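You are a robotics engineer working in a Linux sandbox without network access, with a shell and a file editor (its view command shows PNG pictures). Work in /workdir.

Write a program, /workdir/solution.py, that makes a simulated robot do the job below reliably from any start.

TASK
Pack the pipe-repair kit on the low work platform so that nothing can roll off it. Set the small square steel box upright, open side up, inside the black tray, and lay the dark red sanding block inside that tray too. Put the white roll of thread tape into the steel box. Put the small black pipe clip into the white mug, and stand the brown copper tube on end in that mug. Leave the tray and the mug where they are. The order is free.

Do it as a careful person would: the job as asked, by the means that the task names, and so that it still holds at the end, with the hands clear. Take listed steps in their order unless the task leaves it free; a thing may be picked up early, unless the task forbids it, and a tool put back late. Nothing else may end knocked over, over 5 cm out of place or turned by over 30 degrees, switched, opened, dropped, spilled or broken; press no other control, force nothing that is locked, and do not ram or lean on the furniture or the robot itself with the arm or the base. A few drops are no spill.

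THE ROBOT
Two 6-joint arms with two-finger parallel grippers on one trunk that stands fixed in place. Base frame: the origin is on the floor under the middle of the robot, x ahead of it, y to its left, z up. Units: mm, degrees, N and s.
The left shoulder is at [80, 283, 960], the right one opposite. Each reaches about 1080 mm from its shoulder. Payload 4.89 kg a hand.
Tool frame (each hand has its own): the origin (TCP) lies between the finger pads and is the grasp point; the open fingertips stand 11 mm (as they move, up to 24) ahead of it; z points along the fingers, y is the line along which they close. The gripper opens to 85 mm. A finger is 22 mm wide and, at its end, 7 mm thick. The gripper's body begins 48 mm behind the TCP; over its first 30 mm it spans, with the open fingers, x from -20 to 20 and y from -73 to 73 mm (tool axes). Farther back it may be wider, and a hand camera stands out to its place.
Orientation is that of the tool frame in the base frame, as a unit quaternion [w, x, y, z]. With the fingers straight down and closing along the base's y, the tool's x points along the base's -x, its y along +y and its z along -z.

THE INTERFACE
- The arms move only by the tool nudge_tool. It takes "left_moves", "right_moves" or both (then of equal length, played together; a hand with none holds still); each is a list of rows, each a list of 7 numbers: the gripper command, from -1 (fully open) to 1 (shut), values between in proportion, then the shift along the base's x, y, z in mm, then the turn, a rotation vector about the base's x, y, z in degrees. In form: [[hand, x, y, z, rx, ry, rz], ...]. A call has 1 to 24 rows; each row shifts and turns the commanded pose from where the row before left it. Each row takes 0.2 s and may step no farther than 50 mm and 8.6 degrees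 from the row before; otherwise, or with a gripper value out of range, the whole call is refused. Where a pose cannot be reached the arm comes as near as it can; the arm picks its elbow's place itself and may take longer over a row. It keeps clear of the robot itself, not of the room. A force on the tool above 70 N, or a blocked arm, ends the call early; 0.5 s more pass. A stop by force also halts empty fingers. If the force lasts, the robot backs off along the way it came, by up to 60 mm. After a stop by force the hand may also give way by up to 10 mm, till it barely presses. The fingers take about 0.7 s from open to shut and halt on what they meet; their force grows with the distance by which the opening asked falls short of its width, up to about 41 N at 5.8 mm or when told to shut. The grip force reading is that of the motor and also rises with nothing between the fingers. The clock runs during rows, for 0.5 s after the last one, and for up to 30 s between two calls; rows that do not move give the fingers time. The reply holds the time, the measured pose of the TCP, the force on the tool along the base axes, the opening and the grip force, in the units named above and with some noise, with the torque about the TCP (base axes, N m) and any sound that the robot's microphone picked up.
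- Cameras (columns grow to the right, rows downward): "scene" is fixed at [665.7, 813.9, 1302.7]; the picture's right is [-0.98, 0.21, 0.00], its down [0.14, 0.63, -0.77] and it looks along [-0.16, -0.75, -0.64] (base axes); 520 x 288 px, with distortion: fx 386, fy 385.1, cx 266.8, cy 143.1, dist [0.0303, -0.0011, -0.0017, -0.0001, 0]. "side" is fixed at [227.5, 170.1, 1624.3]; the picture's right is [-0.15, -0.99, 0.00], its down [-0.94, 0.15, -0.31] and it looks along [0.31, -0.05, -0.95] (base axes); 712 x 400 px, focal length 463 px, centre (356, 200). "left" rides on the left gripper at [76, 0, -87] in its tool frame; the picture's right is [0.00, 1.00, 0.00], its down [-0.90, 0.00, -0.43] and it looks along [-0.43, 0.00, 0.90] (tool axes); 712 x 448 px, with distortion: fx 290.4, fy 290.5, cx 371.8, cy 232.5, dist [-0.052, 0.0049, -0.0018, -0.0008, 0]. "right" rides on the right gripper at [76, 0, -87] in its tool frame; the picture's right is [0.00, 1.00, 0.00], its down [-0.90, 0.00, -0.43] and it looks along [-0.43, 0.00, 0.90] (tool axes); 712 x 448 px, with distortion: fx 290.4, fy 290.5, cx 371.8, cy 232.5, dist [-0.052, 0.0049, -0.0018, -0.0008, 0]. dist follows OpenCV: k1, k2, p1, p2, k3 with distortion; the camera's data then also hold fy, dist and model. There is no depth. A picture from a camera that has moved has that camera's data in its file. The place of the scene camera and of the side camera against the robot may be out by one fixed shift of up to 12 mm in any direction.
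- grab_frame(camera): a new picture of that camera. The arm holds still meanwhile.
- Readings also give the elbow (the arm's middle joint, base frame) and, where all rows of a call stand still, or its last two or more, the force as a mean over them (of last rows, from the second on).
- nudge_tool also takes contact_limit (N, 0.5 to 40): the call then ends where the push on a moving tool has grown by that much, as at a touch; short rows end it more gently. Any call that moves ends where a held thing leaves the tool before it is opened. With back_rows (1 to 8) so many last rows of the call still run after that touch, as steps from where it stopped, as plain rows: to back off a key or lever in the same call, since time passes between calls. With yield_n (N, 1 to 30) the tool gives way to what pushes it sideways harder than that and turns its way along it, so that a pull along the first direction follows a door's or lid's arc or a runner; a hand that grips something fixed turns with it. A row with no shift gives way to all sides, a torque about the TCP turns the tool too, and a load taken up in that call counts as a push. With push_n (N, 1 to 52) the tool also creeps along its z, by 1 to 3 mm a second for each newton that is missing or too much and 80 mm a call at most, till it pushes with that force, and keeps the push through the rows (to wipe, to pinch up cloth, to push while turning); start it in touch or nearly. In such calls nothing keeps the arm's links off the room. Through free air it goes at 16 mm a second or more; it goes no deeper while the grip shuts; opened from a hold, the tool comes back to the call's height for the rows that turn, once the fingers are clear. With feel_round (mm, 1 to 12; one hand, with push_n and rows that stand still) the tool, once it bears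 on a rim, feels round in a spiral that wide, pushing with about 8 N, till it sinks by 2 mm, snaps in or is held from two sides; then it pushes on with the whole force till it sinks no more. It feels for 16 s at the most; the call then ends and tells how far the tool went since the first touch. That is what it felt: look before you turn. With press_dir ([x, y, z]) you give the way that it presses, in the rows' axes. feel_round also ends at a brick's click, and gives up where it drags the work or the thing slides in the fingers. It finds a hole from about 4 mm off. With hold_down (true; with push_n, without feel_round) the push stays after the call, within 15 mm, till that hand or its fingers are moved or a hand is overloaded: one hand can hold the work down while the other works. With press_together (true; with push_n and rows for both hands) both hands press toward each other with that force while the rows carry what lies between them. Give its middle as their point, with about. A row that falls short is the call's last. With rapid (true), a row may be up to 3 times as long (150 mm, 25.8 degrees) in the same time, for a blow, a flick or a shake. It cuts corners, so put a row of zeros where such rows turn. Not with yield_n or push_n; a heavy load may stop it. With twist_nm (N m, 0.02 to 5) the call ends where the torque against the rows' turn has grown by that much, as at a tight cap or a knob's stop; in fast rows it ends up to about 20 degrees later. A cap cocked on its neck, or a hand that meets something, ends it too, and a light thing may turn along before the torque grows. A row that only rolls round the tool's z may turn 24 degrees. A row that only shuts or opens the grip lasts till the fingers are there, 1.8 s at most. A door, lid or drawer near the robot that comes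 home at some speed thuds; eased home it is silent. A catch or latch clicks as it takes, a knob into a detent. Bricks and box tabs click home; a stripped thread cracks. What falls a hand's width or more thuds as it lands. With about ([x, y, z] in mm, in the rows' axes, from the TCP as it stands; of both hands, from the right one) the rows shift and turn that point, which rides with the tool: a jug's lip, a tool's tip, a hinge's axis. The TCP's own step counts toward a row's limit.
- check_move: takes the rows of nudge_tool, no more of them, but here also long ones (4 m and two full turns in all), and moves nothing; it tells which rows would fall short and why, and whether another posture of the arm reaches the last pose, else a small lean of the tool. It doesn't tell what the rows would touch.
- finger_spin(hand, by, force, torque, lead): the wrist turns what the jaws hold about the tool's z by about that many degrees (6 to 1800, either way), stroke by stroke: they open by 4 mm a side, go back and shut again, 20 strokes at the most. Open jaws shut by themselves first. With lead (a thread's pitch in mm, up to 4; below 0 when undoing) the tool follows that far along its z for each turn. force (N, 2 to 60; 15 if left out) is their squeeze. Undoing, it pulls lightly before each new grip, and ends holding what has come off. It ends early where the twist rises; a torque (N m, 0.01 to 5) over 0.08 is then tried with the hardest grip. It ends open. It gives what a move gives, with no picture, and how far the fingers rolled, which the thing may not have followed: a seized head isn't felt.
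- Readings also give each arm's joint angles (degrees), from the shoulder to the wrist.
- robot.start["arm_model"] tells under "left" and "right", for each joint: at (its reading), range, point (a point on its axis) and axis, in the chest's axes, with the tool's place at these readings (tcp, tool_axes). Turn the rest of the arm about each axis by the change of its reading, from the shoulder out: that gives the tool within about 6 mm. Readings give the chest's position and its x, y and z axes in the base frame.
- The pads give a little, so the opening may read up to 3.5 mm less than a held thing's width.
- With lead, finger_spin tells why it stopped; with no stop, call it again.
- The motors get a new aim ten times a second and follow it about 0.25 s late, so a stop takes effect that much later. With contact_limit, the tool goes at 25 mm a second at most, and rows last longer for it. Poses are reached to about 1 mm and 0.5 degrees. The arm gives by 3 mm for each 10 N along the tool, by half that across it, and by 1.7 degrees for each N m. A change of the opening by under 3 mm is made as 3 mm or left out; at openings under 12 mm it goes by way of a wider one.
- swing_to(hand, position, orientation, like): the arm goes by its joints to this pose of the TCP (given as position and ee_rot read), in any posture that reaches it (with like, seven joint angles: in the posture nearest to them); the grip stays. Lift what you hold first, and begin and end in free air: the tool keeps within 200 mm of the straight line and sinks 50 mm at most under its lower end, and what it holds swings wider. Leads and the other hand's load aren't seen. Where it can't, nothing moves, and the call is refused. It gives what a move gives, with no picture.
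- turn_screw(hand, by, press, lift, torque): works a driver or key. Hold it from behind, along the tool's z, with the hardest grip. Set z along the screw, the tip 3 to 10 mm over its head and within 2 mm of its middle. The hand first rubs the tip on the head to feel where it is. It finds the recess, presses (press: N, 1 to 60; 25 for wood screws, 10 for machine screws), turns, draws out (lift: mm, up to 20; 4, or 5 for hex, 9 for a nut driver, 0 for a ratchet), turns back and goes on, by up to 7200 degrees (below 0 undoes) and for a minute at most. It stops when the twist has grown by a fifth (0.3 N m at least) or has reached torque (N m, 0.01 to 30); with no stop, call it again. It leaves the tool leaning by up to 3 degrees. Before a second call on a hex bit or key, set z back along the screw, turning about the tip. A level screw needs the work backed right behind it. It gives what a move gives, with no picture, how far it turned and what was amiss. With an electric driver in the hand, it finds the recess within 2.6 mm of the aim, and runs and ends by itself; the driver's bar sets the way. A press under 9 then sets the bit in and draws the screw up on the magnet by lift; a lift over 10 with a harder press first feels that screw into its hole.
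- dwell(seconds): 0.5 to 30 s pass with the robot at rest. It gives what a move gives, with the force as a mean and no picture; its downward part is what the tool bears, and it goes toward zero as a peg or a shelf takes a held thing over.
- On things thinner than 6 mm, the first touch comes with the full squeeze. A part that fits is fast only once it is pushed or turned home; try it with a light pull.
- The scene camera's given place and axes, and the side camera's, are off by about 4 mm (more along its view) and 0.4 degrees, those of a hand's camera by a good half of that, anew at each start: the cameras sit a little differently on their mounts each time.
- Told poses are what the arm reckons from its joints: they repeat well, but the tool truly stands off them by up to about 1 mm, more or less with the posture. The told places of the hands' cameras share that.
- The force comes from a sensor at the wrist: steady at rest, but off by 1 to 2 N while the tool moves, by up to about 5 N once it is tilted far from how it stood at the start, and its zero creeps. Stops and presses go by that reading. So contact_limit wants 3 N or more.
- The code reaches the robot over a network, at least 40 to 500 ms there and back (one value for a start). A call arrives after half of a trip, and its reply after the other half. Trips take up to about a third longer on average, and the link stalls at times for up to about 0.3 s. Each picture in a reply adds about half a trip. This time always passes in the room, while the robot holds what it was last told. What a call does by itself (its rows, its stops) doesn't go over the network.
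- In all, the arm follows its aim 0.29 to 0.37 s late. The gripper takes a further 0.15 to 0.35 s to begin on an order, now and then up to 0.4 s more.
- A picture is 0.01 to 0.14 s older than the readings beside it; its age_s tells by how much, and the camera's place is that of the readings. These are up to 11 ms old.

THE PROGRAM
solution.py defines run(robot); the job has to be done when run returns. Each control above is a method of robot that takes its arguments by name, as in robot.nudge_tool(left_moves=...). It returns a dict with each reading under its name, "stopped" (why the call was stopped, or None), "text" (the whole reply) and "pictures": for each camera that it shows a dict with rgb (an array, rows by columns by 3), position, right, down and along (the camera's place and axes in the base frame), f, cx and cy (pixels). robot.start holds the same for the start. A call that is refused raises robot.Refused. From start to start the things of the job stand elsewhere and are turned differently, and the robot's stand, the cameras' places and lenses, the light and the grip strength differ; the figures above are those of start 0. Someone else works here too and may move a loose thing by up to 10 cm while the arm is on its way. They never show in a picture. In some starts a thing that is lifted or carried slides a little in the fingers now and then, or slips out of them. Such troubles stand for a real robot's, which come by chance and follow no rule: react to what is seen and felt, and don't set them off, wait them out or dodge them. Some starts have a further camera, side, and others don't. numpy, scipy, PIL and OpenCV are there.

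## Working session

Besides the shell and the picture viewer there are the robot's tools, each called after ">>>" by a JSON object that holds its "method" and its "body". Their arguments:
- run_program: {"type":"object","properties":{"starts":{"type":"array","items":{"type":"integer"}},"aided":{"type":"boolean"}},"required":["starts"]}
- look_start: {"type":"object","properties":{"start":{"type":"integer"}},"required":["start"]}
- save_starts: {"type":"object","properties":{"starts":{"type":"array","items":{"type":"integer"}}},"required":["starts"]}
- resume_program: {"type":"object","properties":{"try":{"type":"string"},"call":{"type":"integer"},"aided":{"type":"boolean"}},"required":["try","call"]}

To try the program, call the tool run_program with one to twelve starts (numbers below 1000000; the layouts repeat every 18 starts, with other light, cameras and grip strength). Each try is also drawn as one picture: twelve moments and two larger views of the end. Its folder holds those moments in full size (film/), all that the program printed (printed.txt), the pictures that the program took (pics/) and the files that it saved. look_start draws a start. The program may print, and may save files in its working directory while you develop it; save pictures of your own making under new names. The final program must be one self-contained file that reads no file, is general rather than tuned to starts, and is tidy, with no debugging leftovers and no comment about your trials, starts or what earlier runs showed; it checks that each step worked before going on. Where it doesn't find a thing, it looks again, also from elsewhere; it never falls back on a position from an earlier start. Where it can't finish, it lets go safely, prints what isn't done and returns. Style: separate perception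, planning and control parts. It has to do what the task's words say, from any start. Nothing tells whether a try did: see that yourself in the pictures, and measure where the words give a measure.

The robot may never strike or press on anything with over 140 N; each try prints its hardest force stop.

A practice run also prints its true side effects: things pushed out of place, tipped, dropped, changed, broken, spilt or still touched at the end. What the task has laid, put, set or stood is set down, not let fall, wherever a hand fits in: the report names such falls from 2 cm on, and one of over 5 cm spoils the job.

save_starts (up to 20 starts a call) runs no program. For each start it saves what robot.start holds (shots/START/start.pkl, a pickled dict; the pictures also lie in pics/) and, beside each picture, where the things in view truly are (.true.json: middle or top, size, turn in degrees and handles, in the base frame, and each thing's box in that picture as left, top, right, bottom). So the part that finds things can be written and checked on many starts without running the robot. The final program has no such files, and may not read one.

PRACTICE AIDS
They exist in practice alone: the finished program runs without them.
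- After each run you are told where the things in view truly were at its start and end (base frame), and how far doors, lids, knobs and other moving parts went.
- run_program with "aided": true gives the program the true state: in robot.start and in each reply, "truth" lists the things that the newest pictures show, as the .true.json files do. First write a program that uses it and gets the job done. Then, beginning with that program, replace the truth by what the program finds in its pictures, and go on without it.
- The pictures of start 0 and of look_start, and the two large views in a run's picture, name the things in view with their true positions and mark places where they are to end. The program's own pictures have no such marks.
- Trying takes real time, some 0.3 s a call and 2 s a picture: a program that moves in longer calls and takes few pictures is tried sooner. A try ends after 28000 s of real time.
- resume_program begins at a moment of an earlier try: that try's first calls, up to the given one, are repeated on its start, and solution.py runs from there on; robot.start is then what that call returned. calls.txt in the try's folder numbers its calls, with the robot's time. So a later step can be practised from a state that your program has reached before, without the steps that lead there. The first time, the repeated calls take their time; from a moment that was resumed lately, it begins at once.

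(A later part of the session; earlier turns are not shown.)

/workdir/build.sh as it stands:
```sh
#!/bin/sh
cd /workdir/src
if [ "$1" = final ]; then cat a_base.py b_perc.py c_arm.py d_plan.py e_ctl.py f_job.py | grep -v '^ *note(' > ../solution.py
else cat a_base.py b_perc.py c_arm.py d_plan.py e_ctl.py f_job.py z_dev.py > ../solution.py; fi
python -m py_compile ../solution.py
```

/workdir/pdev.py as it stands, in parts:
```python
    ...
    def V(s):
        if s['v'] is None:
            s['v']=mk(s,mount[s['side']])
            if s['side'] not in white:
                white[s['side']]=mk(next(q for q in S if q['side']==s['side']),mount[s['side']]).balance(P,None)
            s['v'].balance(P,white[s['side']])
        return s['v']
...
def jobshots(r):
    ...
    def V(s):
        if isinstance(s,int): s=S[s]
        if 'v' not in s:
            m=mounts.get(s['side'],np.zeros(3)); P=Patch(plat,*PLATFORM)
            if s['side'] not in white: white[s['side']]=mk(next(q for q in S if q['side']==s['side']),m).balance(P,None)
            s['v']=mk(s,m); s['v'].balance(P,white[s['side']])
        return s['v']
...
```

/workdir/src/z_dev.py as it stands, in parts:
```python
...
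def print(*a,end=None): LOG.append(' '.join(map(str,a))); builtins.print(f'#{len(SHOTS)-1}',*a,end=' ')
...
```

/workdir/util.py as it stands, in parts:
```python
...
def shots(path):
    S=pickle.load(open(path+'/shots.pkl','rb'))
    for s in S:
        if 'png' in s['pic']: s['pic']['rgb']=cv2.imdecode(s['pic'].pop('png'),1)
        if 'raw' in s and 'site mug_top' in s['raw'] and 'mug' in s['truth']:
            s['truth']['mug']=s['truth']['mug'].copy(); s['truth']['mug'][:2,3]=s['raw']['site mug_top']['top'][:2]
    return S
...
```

>>> {"method": "run_program", "body": {"starts": [4,6,8,12], "aided": true}}

```text
start 4: the program ran to its end; ended at 163 s after 81 calls; force stops 0; side effects: none; picture: runs/023_start4/film.png
truly, at the start (base frame, mm): steel back box middle [536.0, -46.0, 581.0], turned 136.0 degrees; tray top [619.0, 104.0, 573.0], turned 133.0 degrees; abrasive block middle [798.0, -70.0, 581.0], turned 57.0 degrees; thread tape roll middle [712.0, -13.0, 577.0], turned -64.0 degrees; steel back box top [536.0, -46.0, 572.0], turned 136.0 degrees; 20 mm black clip middle [819.0, -199.0, 575.0], turned -151.0 degrees; site mug top [484.0, 205.0, 575.0], turned 127.0 degrees; tarnished copper pipe middle [900.0, -198.0, 582.0], turned -44.0 degrees; patterned mug middle [473.0, 220.0, 622.0], turned 127.0 degrees; paperwork tray middle [619.0, 104.0, 586.0], turned 133.0 degrees
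truly, at the end (base frame, mm): steel back box middle [536.0, -46.0, 582.0], turned 136.0 degrees; tray top [618.0, 104.0, 573.0], turned 133.0 degrees; abrasive block middle [797.0, -71.0, 581.0], turned 57.0 degrees; thread tape roll middle [711.0, -14.0, 577.0], turned -64.0 degrees; steel back box top [536.0, -46.0, 573.0], turned 136.0 degrees; 20 mm black clip middle [474.0, 208.0, 581.0], turned -105.0 degrees; site mug top [485.0, 205.0, 575.0], turned 127.0 degrees; tarnished copper pipe middle [500.0, 201.0, 695.0], turned -146.0 degrees; patterned mug middle [474.0, 220.0, 622.0], turned 127.0 degrees; paperwork tray middle [618.0, 104.0, 587.0], turned 133.0 degrees; hop-up platform middle [656.0, -15.0, 285.0], turned -60.0 degrees
gap 28.1 held [ 8.5  0.  76. ] legs -178 tilt 1 -> landed [ 8.  -1.3  6. ] legs -179 tilt 0
drag [-3.  1.] [ 1.  -0.3] c[-9.  4.] t[-6.  1.] 87 sank 10 c[-9.  3.] t[21. -6.] 93; drag [-3.  1.] [ 1.  -0.3] c[-11.   3.] t[-6.  1.] 90 sank 10 c[-11.   3.] t[21. -6.] 93; drag [-3.  1.] [ 1.  -0.3] c[-11.   2.] t[-6.  1.] 90 sank 10 c[-11.   2.] t[20. -5.] 93; drag [-3.  1.] [ 1.  -0.3] c[-11.   2.] t[-6.  1.] 89 sank 0 c[-12.   3.] t[19. -7.] 93; err [ 2.1 -2.7  1. ] ->  [ 15.  -4. 120.] clip [-11.   3.   6.] mug [1. 0. 0.]

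start 6: the program ran to its end; ended at 102 s after 50 calls; force stops 0; side effects: none; picture: runs/023_start6/film.png
truly, at the start (base frame, mm): steel back box middle [535.0, -36.0, 581.0], turned 35.0 degrees; tray top [638.0, 178.0, 573.0], turned 39.0 degrees; abrasive block middle [715.0, 13.0, 581.0], turned -114.0 degrees; thread tape roll middle [659.0, -178.0, 577.0], turned -45.0 degrees; steel back box top [535.0, -36.0, 572.0], turned 35.0 degrees; 20 mm black clip middle [867.0, -125.0, 575.0], turned -169.0 degrees; site mug top [457.0, 264.0, 575.0], turned -169.0 degrees; tarnished copper pipe middle [763.0, -176.0, 582.0], turned -43.0 degrees; paperwork tray middle [638.0, 178.0, 586.0], turned 39.0 degrees
truly, at the end (base frame, mm): steel back box middle [535.0, -36.0, 582.0], turned 35.0 degrees; tray top [637.0, 177.0, 573.0], turned 38.0 degrees; abrasive block middle [714.0, 12.0, 582.0], turned -114.0 degrees; thread tape roll middle [658.0, -178.0, 578.0], turned -45.0 degrees; steel back box top [535.0, -36.0, 573.0], turned 35.0 degrees; 20 mm black clip middle [463.0, 260.0, 581.0], turned -125.0 degrees; site mug top [453.0, 268.0, 575.0], turned -168.0 degrees; tarnished copper pipe middle [438.0, 272.0, 696.0], turned 30.0 degrees; patterned mug middle [435.0, 264.0, 622.0], turned -168.0 degrees; paperwork tray middle [637.0, 177.0, 586.0], turned 38.0 degrees
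gap 28.1 held [ 7.2 -0.  82. ] legs 174 tilt 1 -> landed [-6.4  0.6  6. ] legs 175 tilt 0
drag [ 5. -4.] [-0.8  0.6] c[ 6. -4.] t[ 9. -8.] 90 sank 12 c[ 7. -5.] t[-13.  10.] 90; drag [ 5. -4.] [-0.8  0.6] c[10. -8.] t[  9. -13.] 89 sank -6 c[11. -8.] t[-13.   5.] 89; err [-0.3 -1.9 -0.3] ->  [-15.   4. 121.] clip [10. -8.  6.] mug [-4.  4.  0.]

start 8: the program ran to its end; ended at 83 s after 36 calls; force stops 0; side effects: none; picture: runs/023_start8/film.png
truly, at the start (base frame, mm): steel back box middle [611.0, -117.0, 581.0], turned 137.0 degrees; tray top [625.0, 167.0, 573.0], turned 30.0 degrees; abrasive block middle [705.0, -44.0, 581.0], turned -132.0 degrees; thread tape roll middle [561.0, 10.0, 577.0], turned 149.0 degrees; steel back box top [611.0, -117.0, 572.0], turned 137.0 degrees; 20 mm black clip middle [747.0, -271.0, 575.0], turned -145.0 degrees; site mug top [515.0, 280.0, 575.0], turned 23.0 degrees; tarnished copper pipe middle [851.0, -196.0, 582.0], turned 89.0 degrees; patterned mug middle [533.0, 287.0, 621.0], turned 23.0 degrees; paperwork tray middle [625.0, 167.0, 586.0], turned 30.0 degrees
truly, at the end (base frame, mm): steel back box middle [611.0, -117.0, 582.0], turned 137.0 degrees; tray top [624.0, 166.0, 573.0], turned 30.0 degrees; abrasive block middle [705.0, -45.0, 582.0], turned -132.0 degrees; thread tape roll middle [561.0, 10.0, 577.0], turned 149.0 degrees; steel back box top [611.0, -117.0, 572.0], turned 137.0 degrees; 20 mm black clip middle [508.0, 281.0, 581.0], turned -109.0 degrees; site mug top [520.0, 277.0, 575.0], turned 23.0 degrees; tarnished copper pipe middle [534.0, 274.0, 695.0], turned -151.0 degrees; patterned mug middle [537.0, 284.0, 622.0], turned 23.0 degrees;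 paperwork tray middle [624.0, 166.0, 586.0], turned 30.0 degrees
gap 28.1 held [ 9.2  0.  75. ] legs 173 tilt 0 -> landed [ 8.2 -0.2  6. ] legs 174 tilt 0
drag [-3.  1.] [ 0.9 -0.4] c[-10.   3.] t[-7.  4.] 91 sank 1 c[-12.   4.] t[14. -3.] 90; err [ 0.4  0.8 -0.9] ->  [ 14.  -3. 120.] clip [-12.   4.   6.] mug [ 5. -3.  0.]

start 12: the program ran to its end; ended at 105 s after 51 calls; force stops 0; side effects: none; picture: runs/023_start12/film.png
truly, at the start (base frame, mm): steel back box middle [630.0, -53.0, 581.0], turned -45.0 degrees; tray top [664.0, 172.0, 573.0], turned -45.0 degrees; abrasive block middle [773.0, 36.0, 581.0], turned -92.0 degrees; thread tape roll middle [694.0, -142.0, 577.0], turned -45.0 degrees; steel back box top [630.0, -53.0, 572.0], turned -45.0 degrees; 20 mm black clip middle [871.0, -141.0, 575.0], turned -107.0 degrees; site mug top [435.0, 278.0, 575.0], turned -132.0 degrees; tarnished copper pipe middle [813.0, -44.0, 582.0], turned 53.0 degrees; patterned mug middle [422.0, 264.0, 622.0], turned -132.0 degrees; paperwork tray middle [664.0, 172.0, 586.0], turned -45.0 degrees
truly, at the end (base frame, mm): steel back box middle [630.0, -53.0, 583.0], turned -45.0 degrees; tray top [663.0, 171.0, 573.0], turned -45.0 degrees; abrasive block middle [772.0, 35.0, 582.0], turned -92.0 degrees; thread tape roll middle [694.0, -143.0, 578.0], turned -45.0 degrees; steel back box top [630.0, -53.0, 573.0], turned -45.0 degrees; 20 mm black clip middle [425.0, 275.0, 582.0], turned -76.0 degrees; site mug top [436.0, 278.0, 576.0], turned -134.0 degrees; tarnished copper pipe middle [451.0, 284.0, 696.0], turned -148.0 degrees; patterned mug middle [424.0, 265.0, 623.0], turned -134.0 degrees; paperwork tray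 middle [663.0, 171.0, 587.0], turned -45.0 degrees
gap 28.1 held [ 6.3  0.  81. ] legs 2 tilt 0 -> landed [4.7 1.6 6. ] legs 1 tilt 0
drag [-15.  -6.] [0.9 0.4] c[-4.  0.] t[-15.  -8.] 91 sank 15 c[-6. -1.] t[14.  6.] 91; drag [-15.  -6.] [0.9 0.4] c[-10.  -2.] t[-17. -11.] 92 sank 1 c[-11.  -3.] t[13.  3.] 92; err [-2.  -2.  -2.8] ->  [ 15.   6. 120.] clip [-11.  -3.   6.] mug [1. 0. 1.]
```

```bash
cd /workdir && ./build.sh
```

```text
(no output)
```

>>> {"method": "run_program", "body": {"starts": [109,113,124,110,111,112]}}

```text
start 109: the program ran to its end; ended at 341 s after 219 calls; force stops 0; side effects: none; picture: runs/024_start109/film.png
truly, at the start (base frame, mm): steel back box middle [637.0, -54.0, 581.0], turned 25.0 degrees; tray top [679.0, 204.0, 573.0], turned 51.0 degrees; abrasive block middle [806.0, -10.0, 581.0], turned 41.0 degrees; thread tape roll middle [694.0, -142.0, 577.0], turned -45.0 degrees; steel back box top [637.0, -54.0, 572.0], turned 25.0 degrees; 20 mm black clip middle [878.0, -148.0, 575.0], turned 6.0 degrees; site mug top [491.0, 299.0, 575.0], turned -103.0 degrees; tarnished copper pipe middle [812.0, -160.0, 582.0], turned -45.0 degrees; patterned mug middle [487.0, 281.0, 622.0], turned -103.0 degrees; paperwork tray middle [679.0, 204.0, 586.0], turned 51.0 degrees
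truly, at the end (base frame, mm): steel back box middle [644.0, 162.0, 587.0], turned 50.0 degrees; tray top [675.0, 201.0, 574.0], turned 50.0 degrees; abrasive block middle [704.0, 235.0, 586.0], turned 140.0 degrees; thread tape roll middle [644.0, 163.0, 586.0], turned -34.0 degrees; steel back box top [644.0, 162.0, 577.0], turned 50.0 degrees; 20 mm black clip middle [499.0, 296.0, 583.0], turned 58.0 degrees; site mug top [489.0, 302.0, 577.0], turned -100.0 degrees; tarnished copper pipe middle [477.0, 311.0, 697.0], turned -150.0 degrees

#5 box tray r 3: h -1; 
#14 tape box r 3: 
#29 block tray l 10: slid [0.3, 0.22, 0.32] 6; slid [0.44, 0.51, 0.51] 9; h -1; 
#38 clip mug r 31: cim 0.45 [ 4.5 -7.5] ; 
#47 tube mug r 13: cim 0.48 [ 4.5 -7.5] ; h 16; sank to 16; h 16; sank to 5; #62 The kit is packed.

start 113: the program ran to its end; ended at 366 s after 220 calls; force stops 0; side effects: none; picture: runs/024_start113/film.png
truly, at the start (base frame, mm): steel back box middle [623.0, -64.0, 581.0], turned 126.0 degrees; tray top [626.0, 153.0, 573.0], turned -120.0 degrees; abrasive block middle [738.0, -6.0, 581.0], turned 24.0 degrees; thread tape roll middle [698.0, -117.0, 577.0], turned -131.0 degrees; steel back box top [623.0, -64.0, 572.0], turned 126.0 degrees; 20 mm black clip middle [842.0, -20.0, 575.0], turned 178.0 degrees; site mug top [545.0, 361.0, 575.0], turned -43.0 degrees; tarnished copper pipe middle [873.0, -192.0, 582.0], turned 25.0 degrees; patterned mug middle [559.0, 349.0, 621.0], turned -43.0 degrees; paperwork tray middle [626.0, 153.0, 586.0], turned -120.0 degrees
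truly, at the end (base frame, mm): steel back box middle [599.0, 107.0, 587.0], turned 149.0 degrees; tray top [624.0, 152.0, 574.0], turned -121.0 degrees; abrasive block middle [641.0, 181.0, 586.0], turned -31.0 degrees; thread tape roll middle [601.0, 108.0, 586.0], turned -120.0 degrees; steel back box top [599.0, 107.0, 577.0], turned 149.0 degrees; 20 mm black clip middle [542.0, 366.0, 582.0], turned -156.0 degrees; site mug top [547.0, 355.0, 576.0], turned -43.0 degrees; tarnished copper pipe middle [555.0, 343.0, 696.0], turned -151.0 degrees

#5 block tray r 6: h 0; 
#14 box tray r 3: h -1; 
#23 tape box r 3: 
#33 clip mug r 29: cim 0.58 [1.5 9. ] ; 
#42 tube mug r 19: cim 0.47 [-3.  6.] ; h 13; sank to 13; h 13; sank to 13; h 14; sank to 3; #58 The kit is packed.

start 124: the program ran to its end; ended at 90 s after 38 calls; force stops 0; side effects: none; picture: runs/024_start124/film.png
truly, at the start (base frame, mm): steel back box middle [627.0, -12.0, 581.0], turned 137.0 degrees; tray top [551.0, 185.0, 573.0], turned -132.0 degrees; abrasive block middle [699.0, 127.0, 581.0], turned -43.0 degrees; thread tape roll middle [849.0, -47.0, 577.0], turned 40.0 degrees; steel back box top [627.0, -12.0, 572.0], turned 137.0 degrees; 20 mm black clip middle [756.0, 26.0, 575.0], turned 143.0 degrees; site mug top [482.0, 353.0, 575.0], turned 25.0 degrees; tarnished copper pipe middle [759.0, -121.0, 582.0], turned -33.0 degrees; patterned mug middle [498.0, 361.0, 621.0], turned 25.0 degrees; paperwork tray middle [551.0, 185.0, 586.0], turned -132.0 degrees
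truly, at the end (base frame, mm): steel back box middle [627.0, -12.0, 582.0], turned 136.0 degrees; tray top [551.0, 184.0, 573.0], turned -132.0 degrees; abrasive block middle [699.0, 126.0, 581.0], turned -43.0 degrees; thread tape roll middle [848.0, -47.0, 577.0], turned 40.0 degrees; steel back box top [627.0, -12.0, 572.0], turned 136.0 degrees; 20 mm black clip middle [756.0, 25.0, 575.0], turned 143.0 degrees; site mug top [481.0, 352.0, 575.0], turned 25.0 degrees; tarnished copper pipe middle [759.0, -121.0, 582.0], turned -33.0 degrees
 the left hand cannot bring the box to the platform. #11 Trouble: the left hand cannot bring the box to the platform. #11 Trouble: the left hand cannot bring the box to the platform. #11 Trouble: the left hand cannot bring the box to the platform. #11 Trouble: the left hand cannot bring the box to the platform. #11 Trouble: the left hand cannot bring the box to the platform. #11 Trouble: the left hand cannot bring the box to the platform. #11 Trouble: the left hand cannot bring the box to the platform. #11 Trouble: the left hand cannot bring the box to the platform. #11 Trouble: the left hand cannot bring the box to the platform. #11 Trouble: the left hand cannot bring the box to the platform. #11 Trouble: the left hand cannot bring the box to the platform. #11 Trouble: the left hand cannot bring the box to the platform. #11 Trouble: the left hand cannot bring the box to the platform. #11 Trouble: the left hand cannot bring the box to the platform. #11 Trouble: the left hand cannot bring the box to the platform. #11 Trouble: the left hand cannot bring the box to the platform. #11 Trouble: the left hand cannot bring the box to the platform. #11 Trouble: the left hand cannot bring the box to the platform. #11 Trouble: the left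 hand cannot bring the box to the platform. #11 Trouble: the left hand cannot bring the box to the platform. #11 Trouble: the left hand cannot bring the box to the platform. #11 Trouble: the left hand cannot bring the box to the platform. #11 Trouble: the left hand cannot bring the box to the platform. #11 Trouble: the left hand cannot bring the box to the platform. #11 Trouble: the left hand cannot bring the box to the platform. #11 Trouble: the left hand cannot bring the box to the platform. #11 Trouble: the left hand cannot bring the box to the platform. #11 Trouble: the left hand cannot bring the box to the platform. #11 Trouble: the left hand cannot bring the box to the platform. #11 Trouble: the left hand cannot bring the box to the platform. #11 Trouble: the left hand cannot bring the box to the platform. #11 Trouble: the left hand cannot bring the box to the platform. #11 Trouble: the left hand cannot bring the box to the platform. #11 Trouble: the left hand cannot bring the box to the platform. #11 Not done: the box is not seen in the tray. #11 Not done: the block is not seen in the tray. #11 Not done: the tape is not seen in the box. #11 Not done: the clip is not seen in the mug. #11 Not done: the tube is not seen in the mug.

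start 110: the program ran to its end; ended at 323 s after 195 calls; force stops 0; side effects: none; picture: runs/024_start110/film.png
truly, at the start (base frame, mm): steel back box middle [630.0, -53.0, 581.0], turned -45.0 degrees; tray top [607.0, 143.0, 573.0], turned -45.0 degrees; abrasive block middle [742.0, 48.0, 581.0], turned -147.0 degrees; thread tape roll middle [882.0, -119.0, 577.0], turned -12.0 degrees; steel back box top [630.0, -53.0, 572.0], turned -45.0 degrees; 20 mm black clip middle [869.0, -36.0, 575.0], turned 89.0 degrees; site mug top [451.0, 245.0, 575.0], turned 27.0 degrees; tarnished copper pipe middle [800.0, -200.0, 582.0], turned -38.0 degrees; patterned mug middle [468.0, 253.0, 622.0], turned 27.0 degrees; paperwork tray middle [607.0, 143.0, 586.0], turned -45.0 degrees
truly, at the end (base frame, mm): steel back box middle [642.0, 107.0, 586.0], turned -45.0 degrees; tray top [607.0, 142.0, 574.0], turned -45.0 degrees; abrasive block middle [586.0, 177.0, 586.0], turned -135.0 degrees; thread tape roll middle [643.0, 106.0, 585.0], turned 7.0 degrees; steel back box top [642.0, 107.0, 576.0], turned -45.0 degrees; 20 mm black clip middle [459.0, 249.0, 582.0], turned 126.0 degrees; site mug top [448.0, 241.0, 576.0], turned 28.0 degrees; tarnished copper pipe middle [439.0, 231.0, 696.0], turned -149.0 degrees

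#5 box tray l 2: h -1; 
#14 clip mug r 29: slid [0.23, 0.19, 0.35] 14; cim 0.48 [7.5 3. ] ; 
#23 tape box r 4: 
#33 block tray r 13: h 4; 
#42 tube mug r 13: cim 0.65 [9.  4.5] ; h 13; sank to 2; #56 The kit is packed.

start 111: the program ran to its end; ended at 368 s after 195 calls; force stops 0; side effects: none; picture: runs/024_start111/film.png
truly, at the start (base frame, mm): steel back box middle [776.0, 68.0, 581.0], turned -122.0 degrees; tray top [651.0, 201.0, 573.0], turned 112.0 degrees; abrasive block middle [813.0, -78.0, 581.0], turned 41.0 degrees; thread tape roll middle [694.0, -142.0, 577.0], turned -45.0 degrees; steel back box top [776.0, 68.0, 572.0], turned -122.0 degrees; 20 mm black clip middle [922.0, -134.0, 575.0], turned 62.0 degrees; site mug top [468.0, 307.0, 575.0], turned -113.0 degrees; tarnished copper pipe middle [800.0, -184.0, 582.0], turned -45.0 degrees; patterned mug middle [461.0, 290.0, 622.0], turned -113.0 degrees; paperwork tray middle [651.0, 201.0, 586.0], turned 112.0 degrees
truly, at the end (base frame, mm): steel back box middle [666.0, 151.0, 586.0], turned -158.0 degrees; tray top [649.0, 199.0, 573.0], turned 112.0 degrees; abrasive block middle [636.0, 236.0, 586.0], turned 22.0 degrees; thread tape roll middle [669.0, 153.0, 586.0], turned -15.0 degrees; steel back box top [666.0, 151.0, 577.0], turned -158.0 degrees; 20 mm black clip middle [478.0, 311.0, 582.0], turned 115.0 degrees; tarnished copper pipe middle [455.0, 299.0, 696.0], turned -149.0 degrees

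#5 box tray l 3: h 0; 
#14 block tray r 9: h -1; 
#23 tape box r 4: 
#33 clip mug r 30: cim 0.46 [6.  1.5] ; 
#42 tube mug r 13: cim 0.59 [9.  1.5] ; h 11; sank to -1; #56 The kit is packed.

start 112: the program ran to its end; ended at 417 s after 245 calls; force stops 0; side effects: none; picture: runs/024_start112/film.png
truly, at the start (base frame, mm): steel back box middle [536.0, -46.0, 581.0], turned 136.0 degrees; tray top [619.0, 104.0, 573.0], turned 133.0 degrees; abrasive block middle [798.0, -70.0, 581.0], turned 57.0 degrees; thread tape roll middle [712.0, -13.0, 577.0], turned -64.0 degrees; steel back box top [536.0, -46.0, 572.0], turned 136.0 degrees; 20 mm black clip middle [819.0, -199.0, 575.0], turned -151.0 degrees; site mug top [484.0, 205.0, 575.0], turned 127.0 degrees; tarnished copper pipe middle [900.0, -198.0, 582.0], turned -44.0 degrees; paperwork tray middle [619.0, 104.0, 586.0], turned 133.0 degrees; patterned mug middle [473.0, 220.0, 622.0], turned 127.0 degrees
truly, at the end (base frame, mm): steel back box middle [652.0, 67.0, 586.0], turned 134.0 degrees; tray top [618.0, 104.0, 573.0], turned 133.0 degrees; abrasive block middle [598.0, 139.0, 586.0], turned 44.0 degrees; thread tape roll middle [653.0, 64.0, 585.0], turned -61.0 degrees; steel back box top [652.0, 67.0, 576.0], turned 134.0 degrees; 20 mm black clip middle [488.0, 210.0, 581.0], turned 155.0 degrees; site mug top [484.0, 198.0, 575.0], turned 121.0 degrees; tarnished copper pipe middle [489.0, 211.0, 707.0], turned -136.0 degrees

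#5 box tray l 2: h -1; 
#14 tape box l 1: 
#24 clip mug r 30: cim 0.48 [6.  1.5] ; 
#33 block tray r 24: h -1; 
#42 tube mug r 13: cim 0.55 [7.5 1.5] ; h 11; sank to 11; h 11; sank to 11; h 11; sank to 11; h 13; sank to 12; slid [0.58, 0.58, 0.21] 8; h 8; #60 The kit is packed.
```

```bash
cd /workdir && head -60 runs/024_start124/log.txt | cut -c1-220; head -c 600 runs/024_start124/printed.txt; cat runs/024_start124/calls.txt | cut -c1-200 | tail -22
```

```text
  [23s #5] fit find mug 6v s0.89 f0.83 seen1.00 at [481.6 353.8 624.1] moved [-1.  -2.1  1.6] tilt 0 
  [23s #5] look mug 1.0
  [23s #5] fit find tray 6v s0.83 f0.94 seen1.00 at [550.9 185.1 586.6] moved [ 1.   0.7 -0.9] tilt 0 
  [23s #5] look tray 1.22
  [23s #5] fit find block 6v s0.67 f0.92 seen1.00 at [700.1 127.7 579.6] moved [ 4.7 -0.5 -2.9] tilt 0 
  [23s #5] look block 1.86
  [23s #5] fit find box 6v s0.65 f0.66 seen1.00 at [627.3 -11.8 579.3] moved [-0.   0.5 -3.2] tilt 0 
  [23s #5] look box 0.9
  [23s #5] fit find tape 6v s0.69 f0.88 seen1.00 at [849.4 -46.1 575.5] moved [ 1.4  1.1 -2.5] tilt 0 
  [23s #5] look tape 1.29
  [23s #5] fit find tube 6v s0.57 f0.68 seen1.00 at [ 759.2 -120.3  579.9] moved [-0.5  0.5 -3.8] tilt 0 
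  [23s #5] look tube 1.51
  [23s #5] fit find clip 6v s0.34 f0.56 seen1.00 at [756.3  24.9 572.7] moved [ 1.9  1.4 -3.3] tilt 0 
  [23s #5] look clip 1.5
  [23s #5] plan box tray ('left', 6)
  [46s #7] fit find tray 2v s0.53 f0.95 seen1.00 at [550.1 184.9 585.4] moved [ 2.1  0.8 -2.1] tilt 0 
  [46s #7] look tray 1.4
  [53s #9] fit find box 2v s0.51 f0.64 seen1.00 at [627.9 -13.1 579.7] moved [-0.3 -0.3 -2.8] tilt 0 
  [53s #9] look box 1.2
  [56s #10] fit track box 1v s0.57 f0.50 seen1.00 at [628.2 -13.2 579.7] moved [ 0.2 -0.1  0. ] tilt 0 
  [68s #11] fit measure_load box 1v s0.59 f0.27 seen0.77 at [627.6 -12.7 631.2] moved [-0.1  0.3  1.1] tilt 0 
  [68s #11] fit measure_load box 1v s0.44 f0.29 seen0.78 at [630.2 -15.4 627.1] moved [ 2.5 -2.4  6. ] tilt 3 
  [68s #11] fit measure_load box 1v s0.81 f0.34 seen0.47 at [629.7 -14.7 645.7] moved [ 2.  -1.8 15.6] tilt 27 
  [68s #11] load box [0.59, 0.44, 0.81] slid 33.38
Trouble: the left hand cannot bring the box to the tray.
Trouble: the left hand cannot bring the box to the platform.
Trouble: the left hand cannot bring the box to the platform.
Trouble: the left hand cannot bring the box to the platform.
Trouble: the left hand cannot bring the box to the platform.
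Trouble: the left hand cannot bring the box to the platform.
Trouble: the left hand cannot bring the box to the platform.
Trouble: the left hand cannot bring the box to the platform.
Trouble: the left hand cannot bring the box to the platform.
Trouble: the left hand cannot bring the box to the platform.
Trouble: the left hand cannot bring the box to the platform.
Trouble: the left hand cannot bring the box to the platform.
Trouble: the left hand cannot bring the box to the platform.
Trouble: the left hand cannot bring the box to the platform.
Trouble: the left hand cannot bring the box to the platform.
Trouble: the left hand cannot bring the box to the platform.
Trouble: the left hand cannot bring the box to the platform.
Trouble: the left hand cannot bring the box to the platform.
Trouble: the left hand cannot bring the box to the platform.
Trouble: the left hand cannot bring the box to the platform.
Trouble: the left hand cannot bring the box to the platform.
Trouble: the left hand cannot bring the box to the platform.
Trouble: the left hand cannot bring the box to the platform.
Trouble: the left hand cannot bring the box to the platform.
Trouble: the left hand cannot bring the box to the platform.
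Trouble: the left hand cannot bring the box to the platform.
Trouble: the left hand cannot bring the box to the platform.
Trouble: the left hand cannot bring the box to the platform.
Trouble: the left hand cannot bring the box to the platform.
Trouble: the left hand cannot bring the box to the platform.
Trouble: the left hand cannot bring the box to the platform.
Trouble: the left hand cannot bring the box to the platform.
Trouble: the left hand cannot bring the box to the platform.
Trouble: the left hand cannot bring the box to the platform.
Trouble: the left hand cannot bring the box to the platform.
Trouble: the left hand cannot bring the box to the platform.

#5 box tray l 6: slid [0.59, 0.44, 0.81] 33; #11 Trouble: the left hand cannot bring the box to the tray. #11 Trouble: the left hand cannot bring the box to the platform. #11 Trouble: the left hand cannot bring the box to the platform. #11 Trouble: the left hand cannot bring the box to the platform. #11 Trouble: the left hand cannot bring the box to the platform. #11 Trouble: the left hand cannot bring the box to the platform. #11 Trouble: the left hand cannot bring the box to the platform. #11 Trouble: the left hand cannot bring the box to the platform. #11 Trouble: the left hand cannot brin17 43.7 s grab_frame
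18 45.7 s nudge_tool
19 46.0 s grab_frame
20 50.7 s nudge_tool
21 51.1 s grab_frame
22 53.0 s nudge_tool
23 53.3 s grab_frame
24 54.2 s check_move
25 55.8 s nudge_tool
26 56.2 s grab_frame
27 58.0 s nudge_tool
28 59.1 s nudge_tool
29 61.8 s nudge_tool
30 64.0 s nudge_tool
31 66.1 s nudge_tool
32 68.2 s nudge_tool
33 68.6 s grab_frame
34 79.6 s nudge_tool
35 82.0 s nudge_tool
36 83.8 s nudge_tool
37 85.5 s nudge_tool
38 89.8 s nudge_tool
```

View /workdir/runs/024_start124/film.png

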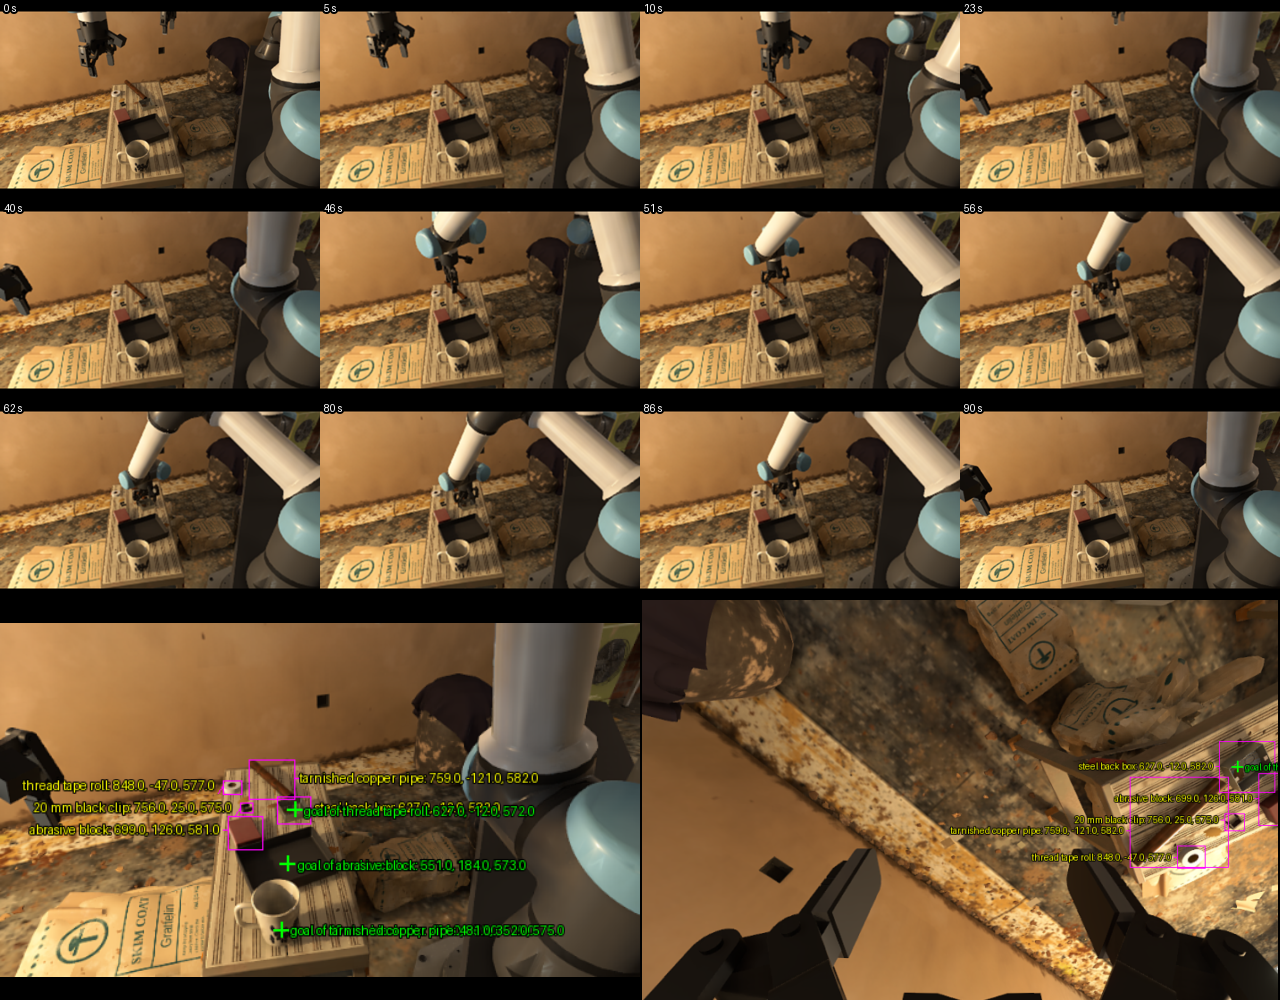

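```bash
cd /workdir && cat show.py pdev.py && python show.py 024_start124 11
```

```text
from pdev import *
# show.py run idx[:name] ...
S,P,V=jobshots('runs/'+sys.argv[1]); ims=[];lab=[]
for a in sys.argv[2:]:
    i,*n=a.split(':'); s=S[int(i)]; v=V(s); im=(255*(v.rgb/255.)**.8).astype(np.uint8)
    if n and n[0]: im=v.likeness(n[0])
    else:
        if n:
            for k,p in s['things'].items():
                if not(s['load'] and s['load'].name==k): im=draw(v,k,p,im=im)
            if s['load']: im=draw(v,s['load'].name,s['tool']@s['load'].in_tool,(255,0,255),im=im)
    ims.append(im); lab.append(f"{i} {s['side']} {s['tag'][:40]}")
sheet(ims,3 if len(ims)>4 else 2,640,labels=lab)
from util import *
import time,sys
for f in ('a_base','b_perc','c_arm','d_plan'): exec(open(f'src/{f}.py').read())
np.set_printoptions(precision=2,suppress=True,linewidth=200)
def mk(s,mount=np.zeros(3)):
    v=View(s['pic'],s['tool'],s['gap'],mount,s.get('load')); v.rgb=s['pic']['rgb']; return v
def draw(v,name,pose,col=(0,255,0),im=None):
    im=v.rgb.copy() if im is None else im
    o=outline(name,pose,v.eye)
    for q in v.project(apply(pose,o.points)): cv2.circle(im,(int(round(q[0])),int(round(q[1]))),0,col,-1)
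    return im
def crop(v,im,pose,mm):
    q=v.project(pose[:3,3][None])[0]; r=int(mm*v.focal[0]/np.linalg.norm(pose[:3,3]-v.eye))
    return cv2.getRectSubPix(im,(2*r,2*r),(float(q[0]//1)+.5,float(q[1]//1)+.5))
CAL=pickle.load(open('cal.pkl','rb')) if os.path.exists('cal.pkl') else {}
def setup(r):
    S=shots(r); mount,pp,half=CAL[r]; P=Patch(pp,*half*2); white={}
    for s in S:
        s['v']=None
    def V(s):
        if s['v'] is None:
            s['v']=mk(s,mount[s['side']])
            if s['side'] not in white:
                white[s['side']]=mk(next(q for q in S if q['side']==s['side']),mount[s['side']]).balance(P,None)
            s['v'].balance(P,white[s['side']])
        return s['v']
    return S,P,V
SYM={'tray':180,'block':180,'box':90,'tube':180,'clip':360,'tape':1e-6,'mug':1e-6}
def err(n,p,t): return np.r_[p[:3,3]-t[:3,3],wrap(heading(p[:3,0])-heading(t[:3,0]),SYM[n])]
def jobshots(r):
    S=shots(r); plat=next(s['platform'] for s in S if s['platform'] is not None); mounts={}; white={}
    for s in S:
        if np.any(s['mount']): mounts[s['side']]=s['mount']
    for i,s in enumerate(S):
        s['i']=i; s['load']=s['load'] and Load(*s['load'])
    def V(s):
        if isinstance(s,int): s=S[s]
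        if 'v' not in s:
            m=mounts.get(s['side'],np.zeros(3)); P=Patch(plat,*PLATFORM)
            if s['side'] not in white: white[s['side']]=mk(next(q for q in S if q['side']==s['side']),m).balance(P,None)
            s['v']=mk(s,m); s['v'].balance(P,white[s['side']])
        return s['v']
    return S,Patch(plat,*PLATFORM),V
def note(*a): print(*a)
```

View /workdir/view/a.jpg

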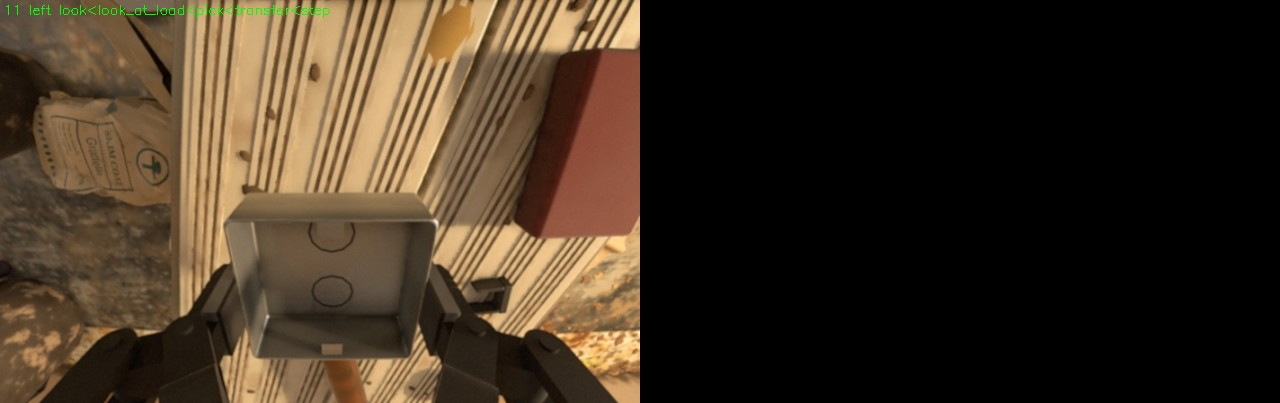

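```bash
cd /workdir && ls runs | tr '\n' ' '; cat util.py | head -40; cat > t25.py <<'E'
from pdev import *
import glob
def note(*a): pass
out=[]
for r in sorted(glob.glob('runs/01[5-9]*')+glob.glob('runs/02*')):
    if not os.path.exists(r+'/shots.pkl'): continue
    try: S,P,V=jobshots(r)
    except Exception as e: print(r,e); continue
    n=0
    for s in S:
        if s['load'] and 'look_at_load' in s['tag']:
            v=V(s); out.append(dict(run=r,i=s['i'],pic=s['pic'],tool=s['tool'],gap=s['gap'],load=tuple(s['load']),mount=s['mount'],white=v.white,truth=s['truth'].get(s['load'].name),tilt=s['tilt'].get(s['load'].name),tag=s['tag'])); n+=1
    print(r,n,end='; ')
pickle.dump(out,open('loads.pkl','wb')); print(len(out))
E
export OMP_NUM_THREADS=1; python t25.py
```

```text
002_start0 003_start0 004_start2 005_start0 005_start1 006_start10 006_start11 006_start12 006_start13 006_start2 006_start3 006_start4 006_start5 006_start6 006_start7 006_start8 006_start9 007_start0 008_start0 008_start1 008_start16 008_start5 009_start6 010_start10 010_start3 010_start4 010_start6 010_start7 010_start8 011_start10 011_start4 011_start6 011_start8 012_start10 012_start12 012_start13 012_start4 012_start6 012_start8 013_start12 014_start12 015_start10 015_start12 015_start13 015_start4 015_start6 015_start8 016_start2 016_start3 016_start4 017_start11 017_start6 017_start7 017_start9 018_start108 018_start116 018_start118 018_start120 018_start121 018_start122 018_start123 018_start125 019_start122 020_start120 021_start10 021_start12 021_start13 021_start14 021_start15 021_start4 021_start6 021_start8 022_start12 022_start4 022_start6 022_start8 023_start12 023_start4 023_start6 023_start8 024_start109 024_start110 024_start111 024_start112 024_start113 024_start124 import pickle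, json, glob, os, numpy as np, cv2
def load(s):
    return pickle.load(open(f'shots/{s}/start.pkl','rb'))
def truth(s):
    T={}
    for f in sorted(glob.glob(f'shots/{s}/pics/*.true.json')):
        for t in json.load(open(f))['things']:
            T[t['name']+('' if 'centre' in t else '_top')]=t
    return T
def project(p,P):
    P=np.asarray(P,float); d=P-p['position']
    z=d@p['along']; x=d@p['right']/z; y=d@p['down']/z
    k1,k2,p1,p2,k3=p.get('dist',np.zeros(5)); r2=x*x+y*y
    g=1+r2*(k1+r2*(k2+r2*k3))
    xd=x*g+2*p1*x*y+p2*(r2+2*x*x); yd=y*g+p1*(r2+2*y*y)+2*p2*x*y
    return np.stack([p['f']*xd+p['cx'],p.get('fy',p['f'])*yd+p['cy']],-1)
def ortho(p,c,z,half,res,yaw=0):
    a=np.arange(-half,half,res)+res/2
    u,v=np.meshgrid(a,-a); ca,sa=np.cos(np.radians(yaw)),np.sin(np.radians(yaw))
    P=np.stack([c[0]+u*ca-v*sa,c[1]+u*sa+v*ca,np.full_like(u,z)],-1)
    q=project(p,P).astype(np.float32)
    return cv2.remap(p['rgb'],q[...,0],q[...,1],cv2.INTER_CUBIC)
def grid(im,half,res,step=10):
    im=im.copy(); n=im.shape[0]
    for a in np.arange(-(half//step)*step,half+.1,step):
        for b in np.arange(-(half//step)*step,half+.1,step):
            cv2.circle(im,(int((a+half)/res),int((b+half)/res)),1,(0,255,255) if a or b else (0,255,0),-1)
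    return im
def shots(path):
    S=pickle.load(open(path+'/shots.pkl','rb'))
    for s in S:
        if 'png' in s['pic']: s['pic']['rgb']=cv2.imdecode(s['pic'].pop('png'),1)
        if 'raw' in s and 'site mug_top' in s['raw'] and 'mug' in s['truth']:
            s['truth']['mug']=s['truth']['mug'].copy(); s['truth']['mug'][:2,3]=s['raw']['site mug_top']['top'][:2]
    return S
def sheet(ims,cols,w=400,name='view/a.jpg',labels=None):
    out=[]
    for i,im in enumerate(ims):
        if im.ndim==2: im=np.dstack([im]*3)
        if im.dtype!=np.uint8: im=np.clip(im*255,0,255).astype(np.uint8)
runs/016_start2 12; runs/016_start3 11; runs/016_start4 12; runs/017_start11 11; runs/017_start6 11; runs/017_start7 11; runs/017_start9 11; runs/018_start108 11; runs/018_start116 11; runs/018_start118 11; runs/018_start120 11; runs/018_start121 11; runs/018_start122 13; runs/018_start123 11; runs/018_start125 11; runs/024_start109 12; runs/024_start110 11; runs/024_start111 11; runs/024_start112 15; runs/024_start113 13; runs/024_start124 1; 232
```

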